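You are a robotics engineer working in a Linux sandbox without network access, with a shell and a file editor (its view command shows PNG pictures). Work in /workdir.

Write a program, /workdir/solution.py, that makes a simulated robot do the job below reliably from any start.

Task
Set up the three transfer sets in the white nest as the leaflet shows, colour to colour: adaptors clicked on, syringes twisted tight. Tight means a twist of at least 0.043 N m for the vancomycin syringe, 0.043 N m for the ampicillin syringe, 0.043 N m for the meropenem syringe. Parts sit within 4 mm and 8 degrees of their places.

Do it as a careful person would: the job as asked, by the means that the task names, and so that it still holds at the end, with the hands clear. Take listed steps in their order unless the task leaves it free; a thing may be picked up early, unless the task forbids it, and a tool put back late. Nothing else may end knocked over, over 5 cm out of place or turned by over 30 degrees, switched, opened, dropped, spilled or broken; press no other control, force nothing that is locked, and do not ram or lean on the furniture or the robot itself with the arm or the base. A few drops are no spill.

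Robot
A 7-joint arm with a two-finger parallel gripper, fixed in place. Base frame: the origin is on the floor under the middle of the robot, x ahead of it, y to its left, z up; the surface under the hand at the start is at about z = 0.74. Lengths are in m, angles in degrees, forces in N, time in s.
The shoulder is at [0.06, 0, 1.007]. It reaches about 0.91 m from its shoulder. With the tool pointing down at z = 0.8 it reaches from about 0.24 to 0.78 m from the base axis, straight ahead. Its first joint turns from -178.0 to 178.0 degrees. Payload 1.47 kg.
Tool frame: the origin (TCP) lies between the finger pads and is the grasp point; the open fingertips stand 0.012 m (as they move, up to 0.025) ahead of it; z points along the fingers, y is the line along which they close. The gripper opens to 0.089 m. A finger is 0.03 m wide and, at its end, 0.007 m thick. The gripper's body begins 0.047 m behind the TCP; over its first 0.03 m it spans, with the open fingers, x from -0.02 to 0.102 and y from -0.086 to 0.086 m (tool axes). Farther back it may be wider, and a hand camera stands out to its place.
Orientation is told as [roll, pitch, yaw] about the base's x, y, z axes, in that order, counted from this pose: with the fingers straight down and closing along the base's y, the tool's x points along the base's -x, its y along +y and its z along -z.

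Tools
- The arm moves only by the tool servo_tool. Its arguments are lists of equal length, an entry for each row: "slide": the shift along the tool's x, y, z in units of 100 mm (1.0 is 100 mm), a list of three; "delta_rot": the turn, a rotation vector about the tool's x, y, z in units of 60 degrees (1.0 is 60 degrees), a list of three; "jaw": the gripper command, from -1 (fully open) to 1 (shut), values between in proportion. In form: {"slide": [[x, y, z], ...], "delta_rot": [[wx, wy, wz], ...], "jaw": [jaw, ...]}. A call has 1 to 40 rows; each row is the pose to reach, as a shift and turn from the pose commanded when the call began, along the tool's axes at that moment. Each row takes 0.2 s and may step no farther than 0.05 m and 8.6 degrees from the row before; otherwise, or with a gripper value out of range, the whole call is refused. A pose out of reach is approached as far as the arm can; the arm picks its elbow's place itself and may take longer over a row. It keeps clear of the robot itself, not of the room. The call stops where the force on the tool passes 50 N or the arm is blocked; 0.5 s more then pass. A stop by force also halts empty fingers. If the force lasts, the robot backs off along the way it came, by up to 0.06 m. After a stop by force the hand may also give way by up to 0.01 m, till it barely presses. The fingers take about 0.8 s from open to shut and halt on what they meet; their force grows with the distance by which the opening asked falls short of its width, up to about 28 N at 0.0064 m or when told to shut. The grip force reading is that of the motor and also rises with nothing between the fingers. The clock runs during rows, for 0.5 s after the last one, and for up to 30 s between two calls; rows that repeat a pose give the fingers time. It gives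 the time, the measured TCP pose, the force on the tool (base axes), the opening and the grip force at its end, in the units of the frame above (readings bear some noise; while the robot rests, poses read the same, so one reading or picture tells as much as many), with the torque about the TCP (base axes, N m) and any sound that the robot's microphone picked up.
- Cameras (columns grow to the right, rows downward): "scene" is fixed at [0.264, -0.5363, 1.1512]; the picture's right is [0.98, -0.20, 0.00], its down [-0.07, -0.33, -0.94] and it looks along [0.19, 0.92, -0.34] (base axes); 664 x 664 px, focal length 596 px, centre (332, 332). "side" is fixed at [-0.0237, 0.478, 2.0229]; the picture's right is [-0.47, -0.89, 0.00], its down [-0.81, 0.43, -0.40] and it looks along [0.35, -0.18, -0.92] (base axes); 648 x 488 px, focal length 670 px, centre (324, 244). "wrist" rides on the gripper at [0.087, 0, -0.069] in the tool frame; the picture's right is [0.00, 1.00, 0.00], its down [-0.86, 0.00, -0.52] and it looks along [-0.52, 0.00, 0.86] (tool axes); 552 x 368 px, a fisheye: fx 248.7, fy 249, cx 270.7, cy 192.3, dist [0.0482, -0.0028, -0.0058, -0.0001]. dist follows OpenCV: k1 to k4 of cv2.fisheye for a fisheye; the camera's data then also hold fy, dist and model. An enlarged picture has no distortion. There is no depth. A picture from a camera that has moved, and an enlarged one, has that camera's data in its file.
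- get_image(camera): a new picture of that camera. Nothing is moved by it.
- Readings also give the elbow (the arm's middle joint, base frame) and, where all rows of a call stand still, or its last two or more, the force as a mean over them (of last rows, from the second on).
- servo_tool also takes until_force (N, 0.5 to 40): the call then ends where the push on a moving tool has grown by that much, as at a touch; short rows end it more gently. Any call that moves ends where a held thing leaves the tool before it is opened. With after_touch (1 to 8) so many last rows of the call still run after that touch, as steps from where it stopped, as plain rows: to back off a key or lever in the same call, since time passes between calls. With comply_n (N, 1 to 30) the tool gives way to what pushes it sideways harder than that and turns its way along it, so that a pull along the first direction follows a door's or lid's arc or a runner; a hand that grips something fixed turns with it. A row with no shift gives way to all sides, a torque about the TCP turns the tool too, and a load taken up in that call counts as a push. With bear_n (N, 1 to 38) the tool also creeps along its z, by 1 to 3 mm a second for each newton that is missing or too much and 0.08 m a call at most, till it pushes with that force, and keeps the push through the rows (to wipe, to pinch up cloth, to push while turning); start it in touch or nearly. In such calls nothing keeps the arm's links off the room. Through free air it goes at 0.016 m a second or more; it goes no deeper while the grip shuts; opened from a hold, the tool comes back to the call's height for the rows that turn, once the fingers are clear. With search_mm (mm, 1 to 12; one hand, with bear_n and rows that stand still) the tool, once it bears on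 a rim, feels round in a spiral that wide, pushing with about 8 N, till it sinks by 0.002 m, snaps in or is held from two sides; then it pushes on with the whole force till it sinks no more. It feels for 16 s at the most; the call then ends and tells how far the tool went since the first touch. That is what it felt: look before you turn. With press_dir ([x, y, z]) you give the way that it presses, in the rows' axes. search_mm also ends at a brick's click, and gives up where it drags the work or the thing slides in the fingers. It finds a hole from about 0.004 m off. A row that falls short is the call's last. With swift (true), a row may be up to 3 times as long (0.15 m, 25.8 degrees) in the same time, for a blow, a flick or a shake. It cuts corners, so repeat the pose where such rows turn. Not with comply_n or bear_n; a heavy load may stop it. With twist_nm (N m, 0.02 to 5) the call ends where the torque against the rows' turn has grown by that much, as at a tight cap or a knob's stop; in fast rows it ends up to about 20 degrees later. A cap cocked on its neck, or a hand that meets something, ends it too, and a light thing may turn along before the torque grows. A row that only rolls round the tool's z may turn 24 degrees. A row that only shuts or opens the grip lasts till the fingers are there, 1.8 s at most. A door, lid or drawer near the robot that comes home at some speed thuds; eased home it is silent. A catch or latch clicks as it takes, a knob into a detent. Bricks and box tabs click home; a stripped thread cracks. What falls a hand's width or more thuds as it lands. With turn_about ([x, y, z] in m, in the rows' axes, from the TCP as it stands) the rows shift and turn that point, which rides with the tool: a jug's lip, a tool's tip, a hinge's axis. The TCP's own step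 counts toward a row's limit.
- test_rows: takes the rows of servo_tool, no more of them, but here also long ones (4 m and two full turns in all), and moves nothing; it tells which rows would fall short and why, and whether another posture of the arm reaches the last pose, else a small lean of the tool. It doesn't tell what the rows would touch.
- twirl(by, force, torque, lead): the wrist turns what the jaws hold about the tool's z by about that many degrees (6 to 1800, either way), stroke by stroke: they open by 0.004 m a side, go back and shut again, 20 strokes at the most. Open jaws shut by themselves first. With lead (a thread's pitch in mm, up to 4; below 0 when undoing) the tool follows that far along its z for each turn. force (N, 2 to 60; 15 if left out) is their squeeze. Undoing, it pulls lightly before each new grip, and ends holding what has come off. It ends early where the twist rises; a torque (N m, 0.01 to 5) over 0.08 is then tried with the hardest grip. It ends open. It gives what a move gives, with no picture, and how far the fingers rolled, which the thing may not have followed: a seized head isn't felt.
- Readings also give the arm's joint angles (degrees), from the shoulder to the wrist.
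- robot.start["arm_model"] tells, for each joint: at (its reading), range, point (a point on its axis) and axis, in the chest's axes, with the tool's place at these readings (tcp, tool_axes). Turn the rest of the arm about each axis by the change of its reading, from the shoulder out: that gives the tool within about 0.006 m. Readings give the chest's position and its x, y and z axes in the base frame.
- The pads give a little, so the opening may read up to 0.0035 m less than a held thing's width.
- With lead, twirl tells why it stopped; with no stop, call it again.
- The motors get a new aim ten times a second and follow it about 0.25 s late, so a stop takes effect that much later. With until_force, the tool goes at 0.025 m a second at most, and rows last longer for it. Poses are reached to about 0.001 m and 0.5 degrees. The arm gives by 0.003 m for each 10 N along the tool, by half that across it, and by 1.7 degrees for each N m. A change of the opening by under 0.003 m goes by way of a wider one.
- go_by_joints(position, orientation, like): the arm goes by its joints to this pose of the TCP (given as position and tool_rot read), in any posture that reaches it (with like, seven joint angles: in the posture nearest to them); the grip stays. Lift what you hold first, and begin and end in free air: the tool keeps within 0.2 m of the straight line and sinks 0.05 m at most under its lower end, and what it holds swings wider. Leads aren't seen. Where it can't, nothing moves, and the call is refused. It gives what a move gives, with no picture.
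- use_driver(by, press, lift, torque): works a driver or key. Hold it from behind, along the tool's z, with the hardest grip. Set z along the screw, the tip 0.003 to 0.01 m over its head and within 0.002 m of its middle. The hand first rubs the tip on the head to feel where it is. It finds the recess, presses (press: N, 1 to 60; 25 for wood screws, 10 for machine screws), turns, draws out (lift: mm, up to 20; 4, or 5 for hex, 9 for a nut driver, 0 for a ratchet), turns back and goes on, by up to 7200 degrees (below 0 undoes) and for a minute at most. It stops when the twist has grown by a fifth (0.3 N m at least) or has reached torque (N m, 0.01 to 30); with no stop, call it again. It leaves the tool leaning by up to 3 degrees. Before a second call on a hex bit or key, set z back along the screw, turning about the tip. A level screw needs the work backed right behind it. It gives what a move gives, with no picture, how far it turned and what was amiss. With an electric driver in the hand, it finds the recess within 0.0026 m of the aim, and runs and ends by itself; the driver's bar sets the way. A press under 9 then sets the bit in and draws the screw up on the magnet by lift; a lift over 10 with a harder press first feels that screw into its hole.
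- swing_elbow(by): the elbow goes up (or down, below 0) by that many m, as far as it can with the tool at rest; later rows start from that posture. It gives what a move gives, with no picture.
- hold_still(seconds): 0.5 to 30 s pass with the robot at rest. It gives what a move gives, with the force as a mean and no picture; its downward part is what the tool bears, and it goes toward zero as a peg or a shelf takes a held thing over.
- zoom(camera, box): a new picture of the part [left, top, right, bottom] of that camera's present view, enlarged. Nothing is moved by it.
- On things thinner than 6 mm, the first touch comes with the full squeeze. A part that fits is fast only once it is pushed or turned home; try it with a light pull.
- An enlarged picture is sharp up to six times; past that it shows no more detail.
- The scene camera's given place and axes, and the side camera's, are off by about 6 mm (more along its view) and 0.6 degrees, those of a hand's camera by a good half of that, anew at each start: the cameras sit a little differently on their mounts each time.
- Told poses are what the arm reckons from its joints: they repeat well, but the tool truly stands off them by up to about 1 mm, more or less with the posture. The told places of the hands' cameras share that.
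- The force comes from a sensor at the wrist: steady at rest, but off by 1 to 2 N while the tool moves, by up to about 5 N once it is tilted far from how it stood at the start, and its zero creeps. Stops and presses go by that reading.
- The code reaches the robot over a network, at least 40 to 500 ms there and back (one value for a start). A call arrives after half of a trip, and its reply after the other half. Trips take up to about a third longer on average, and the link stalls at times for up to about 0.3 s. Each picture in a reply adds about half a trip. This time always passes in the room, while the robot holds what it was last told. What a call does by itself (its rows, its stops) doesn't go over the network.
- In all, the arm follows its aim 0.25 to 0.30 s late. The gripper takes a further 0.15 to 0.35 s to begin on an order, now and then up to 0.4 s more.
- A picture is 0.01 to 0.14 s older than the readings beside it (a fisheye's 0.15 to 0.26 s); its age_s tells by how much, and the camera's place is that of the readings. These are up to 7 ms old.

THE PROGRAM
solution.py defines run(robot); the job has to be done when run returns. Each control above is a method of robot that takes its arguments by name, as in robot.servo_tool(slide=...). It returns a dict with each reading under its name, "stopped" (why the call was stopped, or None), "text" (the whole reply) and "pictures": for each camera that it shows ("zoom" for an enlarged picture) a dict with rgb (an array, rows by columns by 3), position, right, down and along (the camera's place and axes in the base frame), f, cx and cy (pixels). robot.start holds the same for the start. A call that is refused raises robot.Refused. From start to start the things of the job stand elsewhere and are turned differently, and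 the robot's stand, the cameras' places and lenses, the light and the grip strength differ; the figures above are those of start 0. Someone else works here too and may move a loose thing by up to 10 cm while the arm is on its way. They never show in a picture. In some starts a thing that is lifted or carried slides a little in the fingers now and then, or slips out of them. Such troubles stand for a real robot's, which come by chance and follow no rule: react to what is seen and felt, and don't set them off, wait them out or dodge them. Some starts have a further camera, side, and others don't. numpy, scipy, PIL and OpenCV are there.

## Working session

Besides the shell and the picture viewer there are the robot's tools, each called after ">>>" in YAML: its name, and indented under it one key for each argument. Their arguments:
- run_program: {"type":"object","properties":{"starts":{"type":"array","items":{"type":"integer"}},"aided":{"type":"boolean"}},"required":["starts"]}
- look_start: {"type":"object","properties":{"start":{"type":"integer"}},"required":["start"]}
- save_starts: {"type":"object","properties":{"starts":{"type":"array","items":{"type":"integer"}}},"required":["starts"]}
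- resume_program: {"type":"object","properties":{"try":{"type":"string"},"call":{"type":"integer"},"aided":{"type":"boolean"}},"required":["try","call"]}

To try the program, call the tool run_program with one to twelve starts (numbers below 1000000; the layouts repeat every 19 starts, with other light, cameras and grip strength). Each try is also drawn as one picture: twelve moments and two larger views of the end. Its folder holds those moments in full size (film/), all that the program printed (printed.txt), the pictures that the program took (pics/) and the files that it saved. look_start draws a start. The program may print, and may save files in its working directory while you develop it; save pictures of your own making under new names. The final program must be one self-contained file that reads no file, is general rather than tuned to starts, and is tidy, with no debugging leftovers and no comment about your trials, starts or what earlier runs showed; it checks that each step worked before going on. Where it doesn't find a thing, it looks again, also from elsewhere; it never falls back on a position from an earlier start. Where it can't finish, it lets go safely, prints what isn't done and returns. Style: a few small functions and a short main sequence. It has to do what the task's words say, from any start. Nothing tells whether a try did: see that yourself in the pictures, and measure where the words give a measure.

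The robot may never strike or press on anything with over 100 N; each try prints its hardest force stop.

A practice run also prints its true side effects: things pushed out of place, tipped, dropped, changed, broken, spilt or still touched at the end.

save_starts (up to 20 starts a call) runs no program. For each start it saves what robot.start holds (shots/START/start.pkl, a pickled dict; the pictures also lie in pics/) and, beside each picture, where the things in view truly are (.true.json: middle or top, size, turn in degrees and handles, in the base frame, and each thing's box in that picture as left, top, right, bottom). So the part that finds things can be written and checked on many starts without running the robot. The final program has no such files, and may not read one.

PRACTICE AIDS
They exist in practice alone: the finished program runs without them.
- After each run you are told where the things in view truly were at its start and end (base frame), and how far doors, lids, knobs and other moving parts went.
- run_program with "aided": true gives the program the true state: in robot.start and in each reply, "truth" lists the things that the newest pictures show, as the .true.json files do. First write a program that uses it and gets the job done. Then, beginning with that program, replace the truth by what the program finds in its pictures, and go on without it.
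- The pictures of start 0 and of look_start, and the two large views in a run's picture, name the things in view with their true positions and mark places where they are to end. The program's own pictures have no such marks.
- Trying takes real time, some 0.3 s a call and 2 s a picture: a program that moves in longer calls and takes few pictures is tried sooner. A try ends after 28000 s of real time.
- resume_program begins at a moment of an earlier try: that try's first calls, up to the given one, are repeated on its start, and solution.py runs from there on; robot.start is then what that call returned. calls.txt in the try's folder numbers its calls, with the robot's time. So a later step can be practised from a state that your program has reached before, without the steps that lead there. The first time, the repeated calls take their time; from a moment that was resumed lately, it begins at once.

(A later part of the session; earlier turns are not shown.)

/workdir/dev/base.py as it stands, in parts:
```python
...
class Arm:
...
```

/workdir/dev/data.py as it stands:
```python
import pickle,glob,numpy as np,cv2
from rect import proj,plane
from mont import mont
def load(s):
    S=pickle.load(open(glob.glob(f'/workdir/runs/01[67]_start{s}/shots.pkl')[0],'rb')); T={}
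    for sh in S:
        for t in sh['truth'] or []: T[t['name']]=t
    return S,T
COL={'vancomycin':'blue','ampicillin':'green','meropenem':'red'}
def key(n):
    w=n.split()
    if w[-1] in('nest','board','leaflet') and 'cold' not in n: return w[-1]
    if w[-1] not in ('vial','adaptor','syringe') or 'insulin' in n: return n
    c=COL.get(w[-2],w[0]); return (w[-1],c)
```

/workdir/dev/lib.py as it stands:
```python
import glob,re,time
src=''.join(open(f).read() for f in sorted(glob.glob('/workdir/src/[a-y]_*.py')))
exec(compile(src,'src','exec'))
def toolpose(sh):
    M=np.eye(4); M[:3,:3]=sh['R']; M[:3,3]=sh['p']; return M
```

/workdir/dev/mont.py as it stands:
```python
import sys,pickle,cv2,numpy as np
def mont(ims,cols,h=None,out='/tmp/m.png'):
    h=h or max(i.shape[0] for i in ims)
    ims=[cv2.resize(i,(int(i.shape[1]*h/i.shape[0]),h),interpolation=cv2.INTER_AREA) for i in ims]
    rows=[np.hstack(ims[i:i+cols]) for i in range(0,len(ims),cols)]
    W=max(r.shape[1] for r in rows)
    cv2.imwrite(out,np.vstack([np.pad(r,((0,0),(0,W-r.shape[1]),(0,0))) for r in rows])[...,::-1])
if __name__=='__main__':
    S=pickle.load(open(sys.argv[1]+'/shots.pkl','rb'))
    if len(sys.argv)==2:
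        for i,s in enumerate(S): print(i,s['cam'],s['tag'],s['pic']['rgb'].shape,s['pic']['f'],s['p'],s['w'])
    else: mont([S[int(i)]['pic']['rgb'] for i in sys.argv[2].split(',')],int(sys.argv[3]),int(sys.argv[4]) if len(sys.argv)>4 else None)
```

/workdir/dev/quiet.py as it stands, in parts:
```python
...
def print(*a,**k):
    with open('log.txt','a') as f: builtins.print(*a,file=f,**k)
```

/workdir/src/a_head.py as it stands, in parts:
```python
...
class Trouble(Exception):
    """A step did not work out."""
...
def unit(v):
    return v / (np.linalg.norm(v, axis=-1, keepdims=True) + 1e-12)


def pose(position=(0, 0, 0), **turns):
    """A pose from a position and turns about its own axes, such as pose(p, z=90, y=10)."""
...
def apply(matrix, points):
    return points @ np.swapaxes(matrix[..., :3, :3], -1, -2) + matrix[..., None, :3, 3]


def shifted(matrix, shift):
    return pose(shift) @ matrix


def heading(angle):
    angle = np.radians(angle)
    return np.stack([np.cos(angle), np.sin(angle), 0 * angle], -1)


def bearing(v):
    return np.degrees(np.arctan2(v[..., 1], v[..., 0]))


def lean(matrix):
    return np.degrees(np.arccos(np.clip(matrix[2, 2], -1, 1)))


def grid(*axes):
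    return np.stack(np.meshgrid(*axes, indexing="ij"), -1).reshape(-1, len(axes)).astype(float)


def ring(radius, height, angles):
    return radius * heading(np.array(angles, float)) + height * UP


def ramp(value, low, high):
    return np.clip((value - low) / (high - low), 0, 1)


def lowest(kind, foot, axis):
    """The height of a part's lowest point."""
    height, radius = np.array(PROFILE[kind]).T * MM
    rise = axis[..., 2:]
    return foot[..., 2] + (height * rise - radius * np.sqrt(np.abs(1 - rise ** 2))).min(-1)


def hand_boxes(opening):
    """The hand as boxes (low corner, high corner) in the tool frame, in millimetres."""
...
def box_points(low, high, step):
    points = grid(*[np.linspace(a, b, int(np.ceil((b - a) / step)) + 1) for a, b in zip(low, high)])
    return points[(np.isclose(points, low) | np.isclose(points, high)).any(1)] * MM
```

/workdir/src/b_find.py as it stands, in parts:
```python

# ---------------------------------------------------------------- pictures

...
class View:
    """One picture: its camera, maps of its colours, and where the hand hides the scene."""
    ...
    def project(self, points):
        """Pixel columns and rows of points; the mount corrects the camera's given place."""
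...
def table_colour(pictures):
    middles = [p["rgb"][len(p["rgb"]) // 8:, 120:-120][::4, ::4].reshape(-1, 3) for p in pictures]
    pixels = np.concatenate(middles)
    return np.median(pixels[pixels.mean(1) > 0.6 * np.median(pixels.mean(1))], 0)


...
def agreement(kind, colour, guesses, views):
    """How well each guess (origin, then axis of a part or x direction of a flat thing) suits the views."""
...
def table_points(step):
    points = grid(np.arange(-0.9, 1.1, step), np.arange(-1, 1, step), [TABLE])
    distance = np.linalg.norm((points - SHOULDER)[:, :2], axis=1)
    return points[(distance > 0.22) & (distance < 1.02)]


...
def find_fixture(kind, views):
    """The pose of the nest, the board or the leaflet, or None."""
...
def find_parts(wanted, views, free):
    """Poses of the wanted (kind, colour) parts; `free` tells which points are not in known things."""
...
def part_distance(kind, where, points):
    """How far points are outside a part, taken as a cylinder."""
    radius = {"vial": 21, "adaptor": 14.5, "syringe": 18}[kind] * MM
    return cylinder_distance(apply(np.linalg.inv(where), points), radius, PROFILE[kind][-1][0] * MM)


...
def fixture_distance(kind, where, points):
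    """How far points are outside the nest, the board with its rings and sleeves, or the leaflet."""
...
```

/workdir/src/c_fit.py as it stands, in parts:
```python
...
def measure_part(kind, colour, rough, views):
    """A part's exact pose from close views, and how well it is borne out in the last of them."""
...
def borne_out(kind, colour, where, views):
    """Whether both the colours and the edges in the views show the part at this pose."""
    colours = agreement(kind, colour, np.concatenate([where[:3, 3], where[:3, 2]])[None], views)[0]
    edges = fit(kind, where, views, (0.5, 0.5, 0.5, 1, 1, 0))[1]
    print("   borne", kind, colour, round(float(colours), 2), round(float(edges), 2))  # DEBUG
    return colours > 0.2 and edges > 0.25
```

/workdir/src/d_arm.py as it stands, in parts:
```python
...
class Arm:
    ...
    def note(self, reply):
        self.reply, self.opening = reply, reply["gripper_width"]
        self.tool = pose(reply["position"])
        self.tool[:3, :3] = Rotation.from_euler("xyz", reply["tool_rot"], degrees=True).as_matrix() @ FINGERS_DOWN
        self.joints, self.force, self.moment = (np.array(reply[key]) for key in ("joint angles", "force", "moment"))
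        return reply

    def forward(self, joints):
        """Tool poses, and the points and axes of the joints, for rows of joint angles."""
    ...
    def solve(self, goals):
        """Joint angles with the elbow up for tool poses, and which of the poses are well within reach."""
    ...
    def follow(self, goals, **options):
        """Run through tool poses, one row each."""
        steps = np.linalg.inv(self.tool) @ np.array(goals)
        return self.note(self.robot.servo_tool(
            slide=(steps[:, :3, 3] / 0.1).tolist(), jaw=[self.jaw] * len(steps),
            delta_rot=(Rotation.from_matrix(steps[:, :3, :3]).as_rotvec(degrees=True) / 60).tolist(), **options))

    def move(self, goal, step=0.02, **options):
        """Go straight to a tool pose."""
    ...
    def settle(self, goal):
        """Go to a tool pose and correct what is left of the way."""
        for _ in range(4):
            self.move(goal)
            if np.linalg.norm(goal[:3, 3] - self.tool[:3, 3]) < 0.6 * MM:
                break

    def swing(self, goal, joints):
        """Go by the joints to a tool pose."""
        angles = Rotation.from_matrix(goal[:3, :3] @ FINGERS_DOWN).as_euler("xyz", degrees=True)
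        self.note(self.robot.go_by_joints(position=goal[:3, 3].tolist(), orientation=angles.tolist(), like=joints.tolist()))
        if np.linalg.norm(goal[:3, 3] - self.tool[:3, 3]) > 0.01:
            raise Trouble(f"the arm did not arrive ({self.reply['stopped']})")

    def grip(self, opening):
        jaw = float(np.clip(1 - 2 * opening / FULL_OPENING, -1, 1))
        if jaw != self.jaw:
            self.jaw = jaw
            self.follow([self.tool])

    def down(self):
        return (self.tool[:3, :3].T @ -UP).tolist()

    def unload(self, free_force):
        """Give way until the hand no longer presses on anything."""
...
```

```bash
cd /workdir/src; cat > e_plan.py <<'E'

# ---------------------------------------------------------------- what stands where, and what the hand can reach

ROLLS = np.arange(0, 360, 15)
HOVER = pose((0, 0, -0.07))

# Ways to hold a part: (height of the held point, its depth beyond the TCP, width, slants of the hand, cost).
# A syringe held above FLANGE_ZONE has the pads along the sides of its flange.
GRIPS = {
    "vial": [(44, 12, 42, (0, 15, -15), 0), (38, 10, 42, (30, -30, 45, 60, -60, 75, 90, -90, 105), 0)],
    "adaptor": [(24, 18.5, 15, (0,), 0), (24, 20, 15, (10, -10), 0), (9, 19, 29, (0,), 0.4), (10, 20, 29, (10, 20, -20), 0.4),
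                (25, 21, 15, (20, -20, 30), 0.2), (8, 15, 29, (60, 75, 90, -90, 105), 0)],
    "syringe": [(87, 10, 21, (0, 10, -10, 20, -20, 30), 0), (55, 10, 21, (45, 60, -60), 0.3),
                (55, 17, 21, (70, 90, -90, 110), 0.3), (30, 17, 21, (70, 90, -90, 110), 0.3)],
}
FLANGE_ZONE = 70


def hand_points(opening):
    boxes = hand_boxes(opening)
    return np.concatenate([box_points(*box, 10 if i < 4 else 17 if i < 13 else 35) for i, box in enumerate(boxes)])


def part_points(kind):
    heights = np.arange(0, PROFILE[kind][-1][0], 9)
    return np.concatenate([ring(np.interp(h, *np.array(PROFILE[kind]).T), h, range(0, 360, 45)) for h in heights]) * MM


def hold(height, depth, slant):
    """The tool's pose in the frame of the part that it holds."""
    return pose(height * MM * UP, x=180, y=slant) @ pose(-depth * MM * UP)


def spun(where, angles):
    return np.array([where @ pose(z=angle) for angle in angles])


def levelled(where):
    """The same place of a round part, with its y level."""
    return pose(where[:3, 3], z=bearing(where[:3, 2]), y=lean(where))


class Bench:
    """The known things on the table, and the choice of hand poses among them."""

    def __init__(self, arm):
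        self.arm, self.fixtures, self.parts, self.done = arm, {}, {}, set()

    def hole(self, colour):
        return apply(self.fixtures["nest"], HOLES[[colour]] * MM * [1, 1, 0])[0]

    def clearance(self, points, ignore=()):
        """How far points are from the table, the robot's column and the known things."""
        gaps = [points[..., 2] - TABLE, np.hypot(points[..., 0], points[..., 1]) - 0.15]
        gaps += [fixture_distance(kind, where, points) - (0.008 if kind == "leaflet" else 0)
                 for kind, where in self.fixtures.items()]
        gaps += [part_distance(key[0], where, points) - 0.003 for key, where in self.parts.items() if key not in ignore]
        return np.minimum.reduce(gaps)

    def room(self, tools, joints, points, ignore=()):
        """For each tool pose, the least clearance of these hand points and of the forearm."""
        links = self.arm.forward(joints)[1]
        forearm = np.linspace(links[:, 3], links[:, 5], 5, axis=1)
        hand = [self.clearance(apply(tools[i:i + 100], points), ignore).min(1) for i in range(0, len(tools), 100)]
        return np.minimum(np.concatenate(hand), self.clearance(forearm, ignore).min(1) - 0.065)

    def cost(self, tools, opening, ignore=(), way_in=None):
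        """How awkward each tool pose is, coming from the pose in `way_in`; infinite where it can't be done."""
        total = np.zeros(len(tools))
        for poses in [tools] + ([] if way_in is None else [way_in]):
            left = np.flatnonzero(np.isfinite(total))
            if not len(left):
                break
            joints, fine = self.arm.solve(poses[left])
            total[left[~fine]] = np.inf
            if fine.any():
                left, joints = left[fine], joints[fine]
                room = self.room(poses[left], joints, hand_points(opening), ignore)
                total[left] += np.where(room > 0.001, ramp(room, 0.012, 0) + 0.001 * np.abs(joints[:, 6])
                                        + 0.3 * ramp(joints[:, 3], 45, 30) + 0.3 * (1 + poses[left, 2, 2]), np.inf)
        return total

    def grasps(self, key):
        """The ways to take a part, as (cost, tool pose, grip), the best one for each grip."""
        kind, where = key[0], self.parts[key]
        grips, tools = [], []
        for height, depth, width, slants, extra in GRIPS[kind]:
            aligned = kind == "syringe" and height > FLANGE_ZONE
            places = spun(where, (0, 180)) if aligned else spun(levelled(where), ROLLS)
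            for slant in slants:
                turned = [tool for tool in places @ hold(height, depth, slant) if tool[2, 2] < -0.4]
                tools += turned
                grips += [(height, depth, slant, width * MM, extra + abs(slant) / 50)] * len(turned)
        tools, best = np.array(tools), {}
        for width in {grip[3] for grip in grips}:
            chosen = [i for i, grip in enumerate(grips) if grip[3] == width]
            costs = self.cost(tools[chosen], width + 0.014, [key], tools[chosen] @ HOVER)
            for cost, i in zip(costs, chosen):
                if cost + grips[i][4] < best.get(grips[i], [np.inf])[0]:
                    best[grips[i]] = (cost + grips[i][4], tools[i], grips[i])
        return sorted(best.values(), key=lambda grasp: grasp[0])

    def seat(self, key, height):
        """The pose of a part upright over the one that it goes on, with its foot at this height (mm)."""
        kind, colour = key
        below = self.hole(colour) if kind == "vial" else self.parts[KINDS[KINDS.index(kind) - 1], colour][:3, 3]
        return pose((below[0], below[1], TABLE + height * MM))

    def placing(self, key, held, width):
        """The cost and the best pose for seating a part that is held so (its pose in the tool's frame)."""
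        places = spun(self.seat(key, SEATED[key[0]]), -ROLLS)
        tools = places @ np.linalg.inv(held)
        costs = self.cost(tools, width + 0.012, [(kind, key[1]) for kind in KINDS], shifted(tools, 0.05 * UP))
        arcs = np.array([free_arc(costs, i) for i in range(len(ROLLS))])
        if key[0] == "syringe":
            costs = np.where(arcs >= 45, costs - arcs / 180, np.inf)
        return costs.min(), places[costs.argmin()], arcs[costs.argmin()]

    def parking(self, key, held, width):
        """A free place near the robot for a held part: upright, or else lying with its top toward the robot."""
        known = np.array([where[:2, 3] for where in [*self.fixtures.values(), *self.parts.values()]], np.float32)
        hull = cv2.convexHull(known)
        spots = np.array([p for p in table_points(0.02) if cv2.pointPolygonTest(hull, p[:2], True) > -0.02])
        nearest = np.minimum.reduce([fixture_distance(k, w, spots) for k, w in self.fixtures.items()]
                                    + [part_distance(k[0], w, spots + 0.02 * UP) for k, w in self.parts.items()])
        spots = spots[np.argsort(np.abs(np.linalg.norm((spots - SHOULDER)[:, :2], axis=1) - 0.5) - 4 * np.minimum(nearest, 0.09))[:8]]
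        middle = PROFILE[key[0]][-1][0] * MM / 2
        lying = [pose(spot, z=roll, y=90) @ pose(-middle * UP, z=side) for spot in spots for roll in ROLLS for side in (0, 180)]
        lying = np.array([shifted(w, (TABLE - lowest(key[0], w[:3, 3], w[:3, 2])) * UP) for w in lying])
        for places in (np.concatenate([spun(pose(spot), ROLLS) for spot in spots]), lying):
            tools = places @ np.linalg.inv(held)
            costs = self.cost(tools, width + 0.012, [key], tools @ HOVER)
            costs += (places[:, :2, 2] * unit(places[:, :2, 3])).sum(1)
            costs[self.clearance(apply(places, part_points(key[0])) + 0.004 * UP, [key]).min(1) < 0.003] = np.inf
            if np.isfinite(costs.min()):
                return places[costs.argmin()]
        raise Trouble("there is no free place to put a part down")

    def vantages(self, point, count, distance, ignore=()):
        """Hand poses that see a point from directions as different as can be."""
        outward = bearing(point - SHOULDER)
        tools = np.array([pose(point, z=outward, y=-slant) @ pose(z=roll, x=180) @ pose(-distance * UP)
                          for slant in (0, 20, 40, 55) for roll in ROLLS[::2]])
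        costs = self.cost(tools, 0.06) + np.repeat([0, 0.1, 0.3, 0.5], len(ROLLS) // 2)
        eyes = apply(tools, np.array([[0.087, 0, -0.069]]))[:, 0]
        rays = unit(eyes - point)
        hidden = self.clearance(point + rays[:, None] * np.arange(0.03, 0.16, 0.01)[:, None], ignore).min(1)
        costs += 1.5 * ramp(hidden, 0.015, 0) + ramp(rays[:, 2], 0.87, 1)
        chosen = []
        while len(chosen) < count and np.isfinite(costs.min()):
            chosen.append(tools[costs.argmin()])
            costs = costs + 2 * ramp(rays @ rays[costs.argmin()], 0.7, 1)
        if not chosen:
            raise Trouble("there is no place to look from")
        return chosen

    def travel(self, goal, load=None):
        """Swing to a hand pose by the first way that is clear, going by raised postures if need be."""
        arm = self.arm
        end = arm.solve(goal[None])[0][0]
        points = hand_points(arm.opening)
        if load is not None:
            points = np.concatenate([points, load])
        for _ in range(3):
            lifted = arm.solve(shifted(np.array([arm.tool, goal]), 0.08 * UP))
            over = [[q] if fine else [] for q, fine in zip(*lifted)]
            near = [[np.array([q[0], -11, 0, 112, 0, 79, q[6]])] for q in (arm.joints, end)]
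            for stops in ([], over[0], over[1], over[0] + over[1], near[0], near[1], near[0] + near[1],
                          over[0] + near[0] + near[1] + over[1]):
                path = [arm.joints, *stops, end]
                joints = np.concatenate([np.linspace(a, b, 24) for a, b in zip(path, path[1:])])
                room = self.room(arm.forward(joints)[0], joints, points)
                if room.min() < min(0.025, room[0] - 0.002, room[-1] - 0.002) or room.min() < 0.002:
                    continue
                try:
                    for stop in stops:
                        arm.swing(arm.forward(stop[None])[0][0], stop)
                    return arm.swing(goal, end)
                except arm.robot.Refused as refusal:
                    print("   refused", refusal)  # DEBUG
                    continue
            arm.move(shifted(arm.tool, 0.04 * UP))
        raise Trouble("there is no clear way for the arm")


def free_arc(costs, start):
    """How far the hand can turn on from one of a ring of poses, up to half a turn."""
    ahead = np.isfinite(np.roll(costs, -start))[:13]
    return 15 * (np.cumprod(ahead).sum() - 1)

E
cat > f_job.py <<'E'

# ---------------------------------------------------------------- the job

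# Heights of a part's foot over the table (mm): on the rim of its seat, loosely in it, and home.
ON_RIM = {"vial": 31, "adaptor": 84, "syringe": 111}
LOOSE = {"vial": 11, "adaptor": 80, "syringe": 106}
SEATED = {"vial": 11, "adaptor": 74, "syringe": 103}
TIGHT = 0.06


def name(key):
    return f"{COLOURS[key[1]]} {key[0]}"


class Job(Bench):
    """Looking, taking and fitting."""

    def __init__(self, robot):
        super().__init__(Arm(robot))
        self.robot, self.white, self.mount = robot, None, np.zeros(6)
        self.key = self.held = None
        self.threaded = {}

    def picture(self):
        self.arm.note(self.robot.hold_still(seconds=0.5))
        return self.robot.get_image(camera="wrist")["pictures"]["wrist"], self.arm.tool, self.arm.opening

    def close_up(self, points):
        """An enlarged wrist view that takes in these points."""
        self.arm.note(self.robot.hold_still(seconds=0.5))
        at = self.wide.project(apply(self.wide.tool @ np.linalg.inv(self.arm.tool), points))
        size = self.wide.rgb.shape[1::-1]
        box = np.concatenate([np.clip(at.min(0) - 12, 0, np.subtract(size, 40)), np.clip(at.max(0) + 12, 40, size)])
        picture = self.robot.zoom(camera="wrist", box=box.astype(int).tolist())["pictures"]["zoom"]
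        return View(picture, self.white, self.mount, self.arm.tool, self.arm.opening)

    def overview(self, bearings, height):
        """Wide wrist views from two arcs over the table."""
        self.arm.grip(0)
        stations = [(b, 0.43, 50) for b in bearings] + [(b, 0.52, 15) for b in bearings[::-1]]
        shots = []
        for angle, radius, slant in stations:
            self.travel(pose(SHOULDER + radius * heading(angle) + height * UP, z=angle, x=180, y=slant))
            shots.append(self.picture())
        if self.white is None:
            self.white = table_colour([shot[0] for shot in shots])
        views = [View(picture, self.white, self.mount, tool, opening) for picture, tool, opening in shots]
        self.wide = views[0]
        return views

    def work_bearings(self):
        """Directions from the shoulder that span the work, as the fixed camera shows it."""
        picture = self.robot.get_image(camera="scene")["pictures"]["scene"]
        views = [View(picture, table_colour([picture]), np.zeros(6))]
        found = [find_fixture(kind, views) for kind in ("nest", "board")]
        if any(where is None for where in found):
            return bearing(self.arm.tool[:3, 3] - SHOULDER) + np.linspace(-60, 60, 7)
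        nest, board = (bearing(where[:3, 3] - SHOULDER) for where in found)
        side = np.sign(board - nest)
        return np.linspace(nest - 5 * side, board + 25 * side, 5)

    def measure_nest(self):
        """Measure the nest from three sides, which also shows how the camera sits on the hand."""
        self.arm.grip(FULL_OPENING)
        nest, views = self.fixtures["nest"], []
        for tool in self.vantages(nest[:3, 3] + 0.031 * UP, 3, 0.16):
            self.travel(tool)
            views.append(self.close_up(apply(nest, grid([-105, 0, 105], [-40, 32], [31]) * MM)))
        nest, share = fit("nest", nest, views, (8, 8, 0, 0, 0, 3), mount=self.mount)
        print("   nest share", share)  # DEBUG
        if share < 0.4:
            raise Trouble("the nest is not where it seemed to be")
        self.fixtures["nest"] = nest

    def survey(self, attempt):
        """Find the fixtures and every part that is not fitted yet."""
        bearings = self.work_bearings() + (0, 8, -8)[attempt % 3]
        if abs(bearings[-1] - self.arm.joints[0]) < abs(bearings[0] - self.arm.joints[0]):
            bearings = bearings[::-1]
        views = self.overview(bearings, 1.06)
        for kind in ("board", "leaflet", "nest"):
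            where = find_fixture(kind, views)
            if where is None and kind not in self.fixtures:
                raise Trouble(f"the {kind} was not found")
            if where is not None and (kind != "nest" or not self.done):
                self.fixtures[kind] = where
        fitted = {key: self.parts[key] for key in self.done | set(self.threaded)}

        def free(points):
            gaps = [fixture_distance(kind, self.fixtures[kind], points) for kind in ("nest", "leaflet")]
            return np.minimum.reduce(gaps + [part_distance(key[0], w, points) for key, w in fitted.items()]) > 0.006

        wanted = [key for key in itertools.product(KINDS, range(3)) if key not in fitted]
        self.parts = fitted | find_parts(wanted, views, free)
        if not self.done:
            self.measure_nest()
            self.parts = fitted | find_parts(wanted, views, free)

    def view_of(self, key, where):
        return self.close_up(apply(where, part_points(key[0])))

    def inspect(self, key):
        """Look at a part from two sides and measure it."""
        kind, where = key[0], self.parts[key]
        self.arm.grip(0.06)
        views = []
        for tool in self.vantages(apply(where, ANCHOR[kind] * MM * UP[None])[0], 2, 0.11, [(k, key[1]) for k in KINDS]):
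            self.travel(tool)
            views.append(self.view_of(key, where))
        where = measure_part(*key, where, views)
        if not borne_out(*key, where, views):
            raise Trouble(f"the {name(key)} is not where it was seen")
        self.parts[key] = where
        return views

    def choose_grasp(self, key):
        """The best way to take a part, and whether that way can also seat it."""
        grasps, best = self.grasps(key), (np.inf, None)
        for grasp in grasps:
            if grasp[0] < best[0] + (key[0] == "syringe"):
                cost = grasp[0] + self.placing(key, np.linalg.inv(hold(*grasp[2][:3])), grasp[2][3])[0]
                best = min(best, (cost, grasp), key=lambda pair: pair[0])
        if np.isfinite(best[0]):
            return best[0], best[1]
        return (50, grasps[0]) if grasps else (100, None)

    def take(self, key, tool, width, views):
        """Close on a part at this tool pose, after a last look from just above."""
        arm, kind, where = self.arm, key[0], self.parts[key]
        arm.grip(width + 0.014)
        self.travel(tool @ HOVER)
        views = views + [self.view_of(key, where)]
        now = fit(kind, where, views, (2, 2, 2, 4, 4, 4 * (kind == "syringe")), flange=kind == "syringe")[0]
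        if not borne_out(*key, now, views[-1:]):
            raise Trouble(f"the {name(key)} has moved")
        self.parts[key], tool = now, now @ np.linalg.inv(where) @ tool
        self.close_on(key, tool, width)
        foot, axis = (np.linalg.inv(arm.tool) @ now)[:3, [3, 2]].T
        self.key, self.held = key, pose(foot * [1, 0, 1], y=np.degrees(np.arctan2(axis[0], axis[2])), z=180)

    def close_on(self, key, tool, width):
        arm = self.arm
        arm.move(tool @ pose(-0.035 * UP))
        arm.move(tool, 0.005, until_force=5)
        if np.linalg.norm(arm.tool[:3, 3] - tool[:3, 3]) < 0.003:
            arm.grip(0)
            if abs(arm.opening - width) < 0.004:
                return
            arm.grip(width + 0.014)
        arm.move(arm.tool @ HOVER)
        raise Trouble(f"the fingers did not get hold of the {name(key)}")

    def let_go(self):
        """Open the fingers and draw the hand back along them."""
        arm = self.arm
        self.parts[self.key] = arm.tool @ self.held
        self.key = None
        arm.grip(arm.opening + 0.014)
        arm.move(arm.tool @ HOVER)

    def check_hold(self):
        """See that the part is still in the fingers, and how it sits there now."""
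        arm, key = self.arm, self.key
        if arm.opening < 0.01:
            self.key = None
            raise Trouble(f"the {name(key)} slipped out")
        where = arm.tool @ self.held
        views = [self.view_of(key, where)]
        starts = [shifted(where, -slide * MM * UP) for slide in range(0, 16, 3)]
        fits = [fit(key[0], start, views, (0.3, 0.3, 2, 0.3, 0.7, 0), arm.tool) for start in starts]
        where, share = max(fits, key=lambda pair: pair[1])
        print("   in hand", share, (np.linalg.inv(self.held) @ np.linalg.inv(arm.tool) @ where)[:3, 3].round(4))  # DEBUG
        if share > 0.3:
            self.held = np.linalg.inv(arm.tool) @ where

    def carry(self, where, height):
        """Bring the held part to this height over a pose, and check the hold there."""
        arm, key = self.arm, self.key
        self.parts.pop(key, None)
        self.travel(shifted(where, height * UP) @ np.linalg.inv(self.held), apply(self.held, part_points(key[0])))
        self.check_hold()

    def lower(self, where, free_height):
        """Bring the held part down toward a pose until it touches; tells how far above it that is."""
        arm, to_tool = self.arm, np.linalg.inv(self.held)
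        arm.settle(shifted(where, free_height * UP) @ to_tool)
        self.free_force = arm.force
        arm.move(shifted(arm.tool, -(free_height + 0.004) * UP), 0.003, until_force=3)
        return self.above(where)

    def above(self, where):
        return (self.arm.tool @ self.held)[2, 3] - where[2, 3]

    def park(self):
        """Put the held part down at a free place."""
        where = self.parking(self.key, self.held, self.arm.opening)
        self.carry(where, 0.06)
        self.lower(where, 0.01)
        self.let_go()

    def insert(self):
        """Set the held part loosely into its seat; tells how far the hand can turn from there."""
        arm, key, kind = self.arm, self.key, self.key[0]
        cost, where, arc = self.placing(key, self.held, arm.opening)
        if not np.isfinite(cost):
            raise Trouble(f"the place of the {name(key)} can't be reached")
        where[2, 3] = TABLE + LOOSE[kind] * MM
        rim = (ON_RIM[kind] - LOOSE[kind]) * MM
        self.carry(where, rim + 0.03)
        for _ in range(2):
            gap = self.lower(where, rim + 0.005)
            print("   touch gap", gap)  # DEBUG
            if gap > max(rim / 2, 0.0025) or gap > 0.004:
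                arm.follow([arm.tool] * 3, bear_n=8, search_mm=4, press_dir=arm.down())
                arm.unload(self.free_force)
                gap = self.above(where)
                print("   search gap", gap)  # DEBUG
            if gap < 0.0028:
                return arc
            arm.move(shifted(arm.tool, 0.03 * UP))
            self.check_hold()
        raise Trouble(f"the {name(key)} did not go into its place")

    def click(self):
        """Press the held adaptor onto its vial."""
        arm = self.arm
        heard = arm.follow([arm.tool] * 12, bear_n=22, press_dir=arm.down()).get("heard")
        print("   click", heard, self.above(self.seat(self.key, SEATED["adaptor"])))  # DEBUG
        arm.unload(self.free_force)

    def stroke(self, angle, force):
        """Turn the held syringe clockwise while pressing it down; tells the twist at the end."""
        arm = self.arm
        foot, before = (arm.tool @ self.held)[:3, 3], arm.moment[2]
        turns = [0] * 4 + list(np.linspace(0, angle, int(angle / 8) + 2))
        arm.follow([pose(foot, z=-turn) @ pose(-foot) @ arm.tool for turn in turns], bear_n=force, press_dir=arm.down())
        twist = arm.moment[2] - before - np.cross((arm.tool @ self.held)[:3, 3] - arm.tool[:3, 3], arm.force - self.free_force)[2]
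        print("   stroke", angle, force, "twist", twist, arm.moment[2] - before, arm.force, arm.reply["stopped"], (arm.tool @ self.held)[:3, 3])  # DEBUG
        arm.unload(self.free_force)
        return twist

    def twist_grasp(self, key):
        """The hold on a seated syringe that gives the longest stroke: (tool pose, width, angle)."""
        where = self.parts[key]
        places, best = spun(pose(where[:3, 3], z=bearing(where[:3, 0])), -ROLLS), (-np.inf, None)
        for slant in (0, 10, 20, 30):
            tools = places @ hold(87, 10, slant)
            costs = self.cost(tools, 0.05, [(kind, key[1]) for kind in KINDS], tools @ HOVER)
            for i in range(0, len(ROLLS), 6):
                arc = free_arc(costs, i)
                value = min(arc, 90) + arc / 4 - 1.5 * slant - 10 * (i % 12 > 0) if arc > 0 else -np.inf
                best = max(best, (value, (tools[i], 0.036 if i % 12 else 0.021, arc)), key=lambda pair: pair[0])
        if best[1] is None:
            raise Trouble(f"the {name(key)} can't be reached for twisting")
        return best[1]

    def tighten(self, key):
        """Twist a seated syringe, stroke by stroke, until it is tight."""
        arm = self.arm
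        for _ in range(12):
            tool, width, angle = self.twist_grasp(key)
            arm.grip(width + 0.014)
            self.travel(tool @ HOVER)
            self.free_force = arm.force
            self.close_on(key, tool, width)
            self.key, self.held = key, centred(np.linalg.inv(arm.tool) @ self.parts[key])
            twist = self.stroke(angle, 15)
            self.threaded[key] += angle
            self.let_go()
            if twist > TIGHT:
                return
        raise Trouble(f"the {name(key)} does not get tight")

    def confirm(self, key):
        """Look at a part in its seat, measure it there and check that it is home."""
        kind, where = key[0], self.parts[key]
        views = [self.view_of(key, where)]
        home = self.seat(key, SEATED[kind])
        starts = [shifted(home, rise * MM * UP) for rise in (0, 3, 6)]
        now = max((fit(kind, start, views, (0.7, 0.7, 3, 1, 1, 0)) for start in starts), key=lambda pair: pair[1])[0]
        print("   confirm", key, ((now - home)[:3, 3] / MM).round(1), lean(now))  # DEBUG
        if not borne_out(*key, now, views) or now[2, 3] - home[2, 3] > 0.0035:
            raise Trouble(f"the {name(key)} is not home")
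        self.parts[key] = now

    def fit_part(self, key):
        """Take a part, seat it and make it fast."""
        if key not in self.threaded:
            views = self.inspect(key)
            cost, grasp = self.choose_grasp(key)
            print("   grasp", key, cost, grasp and grasp[2])  # DEBUG
            if grasp is None:
                raise Trouble(f"the {name(key)} can't be reached")
            self.take(key, grasp[1], grasp[2][3], views)
            self.arm.move(shifted(self.arm.tool, 0.05 * UP))
            if cost >= 50:
                return self.park()
            arc = self.insert()
            if key[0] == "adaptor":
                self.click()
            if key[0] == "syringe":
                self.stroke(arc, 6)
                self.threaded[key] = arc
            self.let_go()
        if key[0] == "syringe":
            self.inspect(key)
            self.tighten(key)
        self.confirm(key)
        self.done.add(key)

    def next_part(self):
        """The easiest of the parts that the leaflet's present step asks for."""
        for kind in KINDS:
            keys = [(kind, colour) for colour in range(3) if (kind, colour) not in self.done]
            seen = [key for key in keys if key in self.parts]
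            if seen:
                return min(seen, key=lambda key: -9 if key in self.threaded else self.choose_grasp(key)[0])
            if keys:
                raise Trouble(f"the {name(keys[0])} was not found")


def centred(held):
    """A part's pose in the tool's frame, once the closing fingers have centred and squared it."""
    square = np.round(bearing((np.linalg.inv(pose(y=np.degrees(np.arctan2(held[0, 2], held[2, 2])))) @ held)[:3, 0]) / 90) * 90
    return pose(held[:3, 3] * [1, 0, 1], y=np.degrees(np.arctan2(held[0, 2], held[2, 2])), z=square)


def run(robot):
    job = Job(robot)
    job.arm.move(shifted(job.arm.tool, max(1.07 - job.arm.tool[2, 3], 0) * UP))
    for attempt in range(8):
        try:
            if job.key:
                job.park()
            job.survey(attempt)
            while len(job.done) < 9:
                job.fit_part(job.next_part())
            break
        except Trouble as trouble:
            print(f"Looking again: {trouble}.")
    job.travel(pose(SHOULDER + 0.42 * heading(job.arm.joints[0]) + 1.07 * UP, z=job.arm.joints[0], x=180))
    left = [name(key) for key in itertools.product(KINDS, range(3)) if key not in job.done]
    print("Not done: " + ", ".join(left) if left else "All three sets are fitted and tight.")
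E
cd ../dev; cat > t2.py <<'E'
import sys,pickle
from data import *
import lib
from lib import *
class Fake:
    def __init__(s,n): s.start=pickle.load(open(f'/workdir/shots/{n}/start.pkl','rb'))
    def hold_still(s,**k): return s.start
for s in map(int,sys.argv[1:]):
    S,T=load(s); T={key(n):t for n,t in T.items()}; t0=time.time()
    J=Job(Fake(s))
    for k in ('board','nest','leaflet'): J.fixtures[k]=pose(T[k]['centre'][:2]+[TABLE],z=T[k]['yaw'])
    white=table_colour([sh['pic'] for sh in S[2:10]])
    V=[View(sh['pic'],white,np.zeros(6),toolpose(sh),sh['w']) for sh in S[2:10]]
    for k in KINDS:
        for c in range(3):
            t=T[k,COLOURS[c]]; C=np.array(t['centre']); h=PROFILE[k][-1][0]/2000
            G=[pose(C,z=a,y=t['tilt'])@pose(-h*UP,z=t['yaw']-a) for a in range(0,360,10)]
            J.parts[k,c]=max(G,key=lambda M:agreement(k,c,np.r_[M[:3,3],M[:3,2]][None],V)[0])
    out=f'{s}: nest views {len(J.vantages(J.fixtures["nest"][:3,3]+.031*UP,3,.16))} '
    while len(J.done)<9:
        k=J.next_part(); cost,g=J.choose_grasp(k)
        out+=f"{k[0][0]}{k[1]} {cost:.1f}"+(f"({g[2][0]},{g[2][2]})" if g and cost>1.2-(k[0]=='syringe') else '')
        try: J.vantages(apply(J.parts[k],ANCHOR[k[0]]*MM*UP[None])[0],2,.11,[k])
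        except Trouble: out+=' NOVIEW'
        J.parts[k]=J.seat(k,SEATED[k[0]]); J.done.add(k)
        if k[0]=='syringe':
            try:
                tl,w,a=J.twist_grasp(k); out+=f'[{a},{180-lean(tl):.0f}]'
            except Trouble: out+='[NO]'
        out+=' '
    print(out,f'{time.time()-t0:.0f}s',flush=True)
E
export OMP_NUM_THREADS=1 OPENBLAS_NUM_THREADS=1; (python3 t2.py 0 1 2 3 4 5 6 7 8 9 > /tmp/o1 2>&1 & python3 t2.py 10 11 12 13 14 15 16 17 18 > /tmp/o2 2>&1; wait); cat /tmp/o1 /tmp/o2
```

```text
Traceback (most recent call last):
  File "/workdir/dev/t2.py", line 19, in <module>
    out=f'{s}: nest views {len(J.vantages(J.fixtures["nest"][:3,3]+.031*UP,3,.16))} '
                               ~~~~~~~~~~^^^^^^^^^^^^^^^^^^^^^^^^^^^^^^^^^^^^^^^^
  File "src", line 754, in vantages
lib.Trouble: there is no place to look from
Traceback (most recent call last):
  File "/workdir/dev/t2.py", line 19, in <module>
    out=f'{s}: nest views {len(J.vantages(J.fixtures["nest"][:3,3]+.031*UP,3,.16))} '
                               ~~~~~~~~~~^^^^^^^^^^^^^^^^^^^^^^^^^^^^^^^^^^^^^^^^
  File "src", line 754, in vantages
lib.Trouble: there is no place to look from
```

```bash
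cd /workdir/dev; python3 - <<'E'
p='../src/e_plan.py'; s=open(p).read()
s=s.replace("np.hypot(points[..., 0], points[..., 1]) - 0.15]","np.maximum(np.hypot(points[..., 0], points[..., 1]) - 0.14, points[..., 2] - 1.05)]")
open(p,'w').write(s)
E
export OMP_NUM_THREADS=1 OPENBLAS_NUM_THREADS=1; (python3 t2.py 0 1 2 3 4 5 6 7 8 9 > /tmp/o1 2>&1 & python3 t2.py 10 11 12 13 14 15 16 17 18 > /tmp/o2 2>&1; wait); cat /tmp/o1 /tmp/o2
```

```text
0: nest views 3 v2 0.0 v1 0.0 v0 0.0 a0 0.0 a1 0.0 a2 0.5 s2 -0.9[150,0] s0 -0.3[150,0] s1 0.6(87,30)[150,0]  5s
1: nest views 3 v1 0.0 v2 0.1 v0 0.3 a2 0.0 a0 0.3 a1 0.5 s2 -0.9[150,0] s1 -0.8[75,10] s0 -0.3[60,10]  5s
2: nest views 3 v2 0.0 v0 0.0 v1 0.6 a0 0.0 a2 0.0 a1 0.2 s2 -0.9[180,0] s1 -0.8[180,0] s0 -0.6[180,0]  5s
3: nest views 3 v2 0.4 v1 1.2(44,-15) v0 50.0(38,45) a1 0.0 a0 0.1 a2 0.2 s2 -0.9[180,0] s1 -0.9[180,0] s0 -0.8[180,0]  5s
4: nest views 3 v0 0.0 v2 0.0 v1 0.1 a0 0.0 a1 0.0 a2 0.1 s2 -0.9[180,0] s0 -0.8[150,0] s1 -0.8[150,0]  5s
5: nest views 3 v2 0.0 v0 0.0 v1 0.1 a0 0.0 a2 0.1 a1 0.4 s1 -0.9[180,0] s0 -0.8[180,0] s2 -0.7[150,0]  5s
6: nest views 3 v1 0.0 v0 0.3 v2 0.4 a2 0.0 a0 0.2 a1 0.3 s2 -0.9[180,0] s1 -0.8[180,0] s0 -0.8[180,0]  5s
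7: nest views 3 v2 0.0 v0 0.1 v1 0.1 a2 0.0 a1 0.0 a0 0.4 s1 -0.9[180,0] s0 -0.9[180,0] s2 -0.8[150,0]  5s
8: nest views 3 v1 0.0 v2 0.1 v0 50.0(38,75) a2 0.0 a1 0.0 a0 0.0 s2 -0.8[150,0] s0 -0.7[180,0] s1 -0.7[150,0]  5s
9: nest views 3 v1 0.1 v2 0.2 v0 0.4 a1 0.0 a2 0.0 a0 0.2 s1 -0.8[150,0] s2 -0.8[150,0] s0 0.2[15,10]  6s
10: nest views 3 v0 0.0 v1 0.5 v2 0.7 a0 0.0 a1 0.1 a2 0.5 s2 -0.9[150,0] s0 -0.9[180,0] s1 -0.8[180,0]  5s
11: nest views 3 v0 0.0 v2 0.2 v1 0.3 a1 0.0 a0 0.0 a2 0.0 s2 -0.9[180,0] s0 -0.8[180,0] s1 -0.7[180,0]  5s
12: nest views 3 v0 0.1 v1 0.1 v2 50.0(38,45) a0 0.0 a2 0.0 a1 0.2 s0 -0.8[180,0] s2 -0.3[150,0] s1 -0.9[180,0]  5s
13: nest views 3 v2 0.0 v0 0.0 v1 0.1 a0 0.0 a2 0.0 a1 0.7 s0 -0.9[150,0] s1 -0.8[150,0] s2 1.9(55,70)[150,0]  6s
14: nest views 3 v2 0.0 v1 0.4 v0 0.4 a1 0.0 a0 0.2 a2 0.3 s2 -0.8[180,0] s1 -0.8[180,0] s0 0.2[75,10]  6s
15: nest views 3 v2 0.1 v0 0.2 v1 0.5 a1 0.1 a2 0.7 a0 0.8 s2 -0.9[165,0] s1 50.0(30,90)[150,0] s0 100.0[150,0]  5s
16: nest views 3 v1 0.0 v2 0.0 v0 0.1 a1 0.0 a2 0.0 a0 0.1 s0 -0.9[180,0] s1 -0.9[180,0] s2 -0.8[180,0]  6s
17: nest views 3 v0 0.0 v1 0.1 v2 50.0(38,-90) a0 0.0 a2 0.2 a1 0.2 s0 -0.9[165,0] s2 -0.9[180,0] s1 -0.6[150,0]  5s
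18: nest views 3 v2 0.0 v1 0.0 v0 0.0 a1 0.0 a0 0.0 a2 0.4 s0 -0.9[180,0] s2 -0.8[180,0] s1 100.0[180,0]  5s
```

```bash
cd /workdir/dev; sed -i 's/(38, 10, 42, (30, -30, 45/(43, 11, 42, (30, -30, 45/' ../src/e_plan.py; cat > t3.py <<'E'
exec(open('t2.py').read().split("    out=f'{s}: nest")[0]+'''
    k={15:('syringe',0),18:('syringe',1)}.get(s)
    if k:
        for kk in list(J.parts):
            if kk[0]!='syringe': J.parts[kk]=J.seat(kk,SEATED[kk[0]])
        W=J.parts[k]; print(W[:3,3],W[:3,2])
        for h,d,sl in [(87,10,30),(55,10,45),(55,10,60),(55,17,70),(55,17,90),(30,17,70),(30,17,90),(30,17,110),(30,17,-90),(30,17,-70),(30,17,-110)]:
            tl=spun(levelled(W),ROLLS)@hold(h,d,sl); q,ok=J.arm.solve(tl); q2,ok2=J.arm.solve(tl@HOVER); r=J.room(tl,q,hand_points(.035),[k])
            print(h,sl,[(int(ROLLS[i]),q[i].round().astype(int).tolist()[3:],bool(ok2[i]),round(r[i]*1000,1)) for i in np.flatnonzero(ok)][:4])
    else:
        for kk in list(J.parts): J.parts[kk]=J.seat(kk,SEATED[kk[0]])
        for c in range(3):
          for ph in (0,30,60):
            k=('syringe',c); J.parts[k]=J.seat(k,103)@pose(z=ph); o=[]
            for i in range(5):
                tl,w,a=J.twist_grasp(k); o.append((int(a),round(180-lean(tl)),w)); J.parts[k]=J.parts[k]@pose(z=-a)
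            print(s,c,np.hypot(*(J.parts[k][:3,3]-SHOULDER)[:2]).round(3),o)
''')
E
python3 t3.py 15 18 9
```

```text
[0.881 0.294 0.74 ] [0. 0. 1.]
87 30 []
55 45 [(15, [38, -11, 18, 14], True, np.float64(-11.5)), (30, [35, 21, 21, -28], True, np.float64(-20.1))]
55 60 [(0, [40, -79, 18, 89], True, np.float64(-3.6)), (15, [39, -69, 0, 69], True, np.float64(-12.0)), (30, [40, 78, 6, -81], True, np.float64(-22.4)), (45, [37, 76, 25, -89], True, np.float64(-33.4))]
55 70 [(0, [46, -114, 22, 123], True, np.float64(-4.8)), (15, [48, 22, -23, -17], True, np.float64(-62.2)), (30, [41, 130, 11, -134], True, np.float64(-24.0)), (45, [44, 105, 28, -118], True, np.float64(-32.3))]
55 90 [(0, [50, -143, 45, 152], False, np.float64(-21.9)), (45, [45, 134, 47, -144], True, np.float64(-38.5))]
30 70 [(0, [42, -114, 22, 124], True, np.float64(-9.1)), (15, [40, 24, -22, -19], True, np.float64(-69.4)), (30, [37, 131, 11, -135], True, np.float64(-26.1)), (45, [40, 105, 28, -118], True, np.float64(-39.5))]
30 90 [(0, [45, -143, 45, 152], False, np.float64(-47.2)), (45, [38, 133, 46, -144], True, np.float64(-44.0))]
30 110 []
30 -90 [(180, [45, -143, 44, -28], True, np.float64(-78.0)), (210, [50, 160, 42, 15], True, np.float64(-78.0)), (225, [38, 133, 46, 36], True, np.float64(-78.0))]
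30 -70 [(180, [42, -114, 22, -56], True, np.float64(-44.8)), (210, [37, 131, 11, 45], True, np.float64(-44.8)), (225, [40, 105, 28, 62], True, np.float64(-44.8))]
30 -110 []
[0.18510205 0.72386596 0.75      ] [1.73648178e-01 9.84807753e-01 2.22044605e-16]
87 30 []
55 45 []
55 60 []
55 70 []
55 90 []
30 70 []
30 90 []
30 110 [(0, [66, 0, 34, 0], True, np.float64(-1.0)), (15, [64, 25, 38, -18], True, np.float64(-7.0)), (30, [58, 44, 47, -30], True, np.float64(-19.5)), (45, [49, 57, 59, -34], True, np.float64(-49.0))]
30 -90 []
30 -70 []
30 -110 [(135, [48, -57, 60, -146], True, np.float64(-20.1)), (150, [58, -44, 48, -150], True, np.float64(-17.7)), (210, [58, 44, 47, 150], True, np.float64(-19.5)), (225, [49, 57, 59, 146], True, np.float64(-49.0))]
9 0 0.72 [(15, 10, 0.021), (75, 30, 0.036), (15, 10, 0.036), (75, 30, 0.021), (15, 10, 0.021)]
9 0 0.72 [(45, 10, 0.021), (75, 30, 0.036), (15, 10, 0.036), (75, 30, 0.021), (15, 10, 0.021)]
9 0 0.72 [(60, 20, 0.021), (15, 10, 0.021), (75, 30, 0.036), (15, 10, 0.036), (75, 30, 0.021)]
9 1 0.659 [(150, 0, 0.021), (180, 0, 0.021), (180, 0, 0.021), (180, 0, 0.021), (180, 0, 0.021)]
9 1 0.659 [(180, 0, 0.021), (180, 0, 0.021), (180, 0, 0.021), (180, 0, 0.021), (180, 0, 0.021)]
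9 1 0.659 [(180, 0, 0.021), (180, 0, 0.021), (180, 0, 0.021), (180, 0, 0.021), (180, 0, 0.021)]
9 2 0.602 [(150, 0, 0.021), (180, 0, 0.021), (180, 0, 0.021), (180, 0, 0.021), (180, 0, 0.021)]
9 2 0.602 [(180, 0, 0.021), (180, 0, 0.021), (180, 0, 0.021), (180, 0, 0.021), (180, 0, 0.021)]
9 2 0.602 [(180, 0, 0.021), (180, 0, 0.021), (180, 0, 0.021), (180, 0, 0.021), (180, 0, 0.021)]
```

```bash
cd /workdir/dev; cat > t3.py <<'E'
exec(open('t2.py').read().split("    out=f'{s}: nest")[0]+'''
    for kk in list(J.parts): J.parts[kk]=J.seat(kk,SEATED[kk[0]])
    c=max(range(3),key=lambda c:np.hypot(*(J.hole(c)-SHOULDER)[:2])); k=('syringe',c); W=J.parts[k]; az=bearing(W[:3,3]-SHOULDER); print(s,c,np.hypot(*(J.hole(c)-SHOULDER)[:2]))
    A=np.arange(-120,121,15)
    for sl in (0,10,20,30):
        tl=spun(W,az+A)@hold(87,10,sl); q,ok=J.arm.solve(tl); q2,ok2=J.arm.solve(tl@HOVER); q3,ok3=J.arm.solve(tl@pose(-.045*UP)); r=J.room(tl,q,hand_points(.05),[(x,c) for x in KINDS])
        print(sl,' '.join(f"{a}:{'-+'[int(o)]}{'-+'[int(o3)]}{'-+'[int(o2)]}{x*1000:.0f}/{j[3]:.0f}" for a,o,o2,o3,x,j in zip(A,ok,ok2,ok3,r,q)))
''')
E
python3 t3.py 9 1
```

```text
9 0 0.7195292059449976
0 -120:---30/31 -105:---19/31 -90:---7/31 -75:---2/31 -60:---5/31 -45:---4/31 -30:---3/31 -15:---12/31 0:---24/31 15:---33/31 30:---41/31 45:---38/31 60:---30/31 75:---19/31 90:---7/31 105:---2/31 120:---5/31
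10 -120:---30/31 -105:---23/31 -90:---11/31 -75:---4/31 -60:+--6/35 -45:++-4/46 -30:+++0/52 -15:+++7/55 0:+++19/56 15:+++28/55 30:+++34/52 45:++-32/46 60:+--24/35 75:---14/31 90:---3/31 105:---1/31 120:---5/31
20 -120:---29/31 -105:---21/31 -90:---15/31 -75:+--6/33 -60:+++5/55 -45:+++1/65 -30:+++-1/72 -15:+++1/76 0:+++12/78 15:+++21/76 30:+++23/72 45:+++23/65 60:+++18/55 75:+--7/33 90:----0/31 105:---1/31 120:---5/31
30 -120:---28/31 -105:---21/31 -90:---17/31 -75:++-9/44 -60:+++5/65 -45:+++0/77 -30:+++-5/85 -15:+++-5/90 0:+++7/92 15:+++10/90 30:+++13/85 45:+++12/77 60:+++9/65 75:++-2/44 90:----5/31 105:----5/31 120:---4/31
1 0 0.6933658754756523
0 -120:+--37/38 -105:+--41/38 -90:+--34/38 -75:+--25/38 -60:+--13/38 -45:+--4/38 -30:+--3/38 -15:+--5/38 0:+--2/38 15:+--7/38 30:+--18/38 45:+--29/38 60:+--37/38 75:+--42/38 90:+--34/38 105:+--25/38 120:+--13/38
10 -120:---36/31 -105:---41/30 -90:+--34/37 -75:++-26/49 -60:+++17/57 -45:+++6/63 -30:+++3/66 -15:+++5/69 0:+++1/69 15:+++2/69 30:+++13/66 45:+++24/63 60:+++32/57 75:++-34/49 90:+--28/37 105:---20/30 120:---8/31
20 -120:---35/31 -105:---40/31 -90:+--32/35 -75:+++25/56 -60:+++19/68 -45:+++10/76 -30:+++4/82 -15:+++5/85 0:+++1/87 15:+++-1/85 30:+++6/82 45:+++17/76 60:+++23/68 75:+++23/56 90:+--21/35 105:---13/31 120:---2/31
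30 -120:---35/31 -105:---39/31 -90:---32/30 -75:+++24/60 -60:+++19/75 -45:+++14/85 -30:+++6/93 -15:+++4/98 0:+++-5/99 15:+++-5/98 30:+++1/93 45:+++9/85 60:+++12/75 75:+++13/60 90:---11/29 105:---8/31 120:----4/31
```

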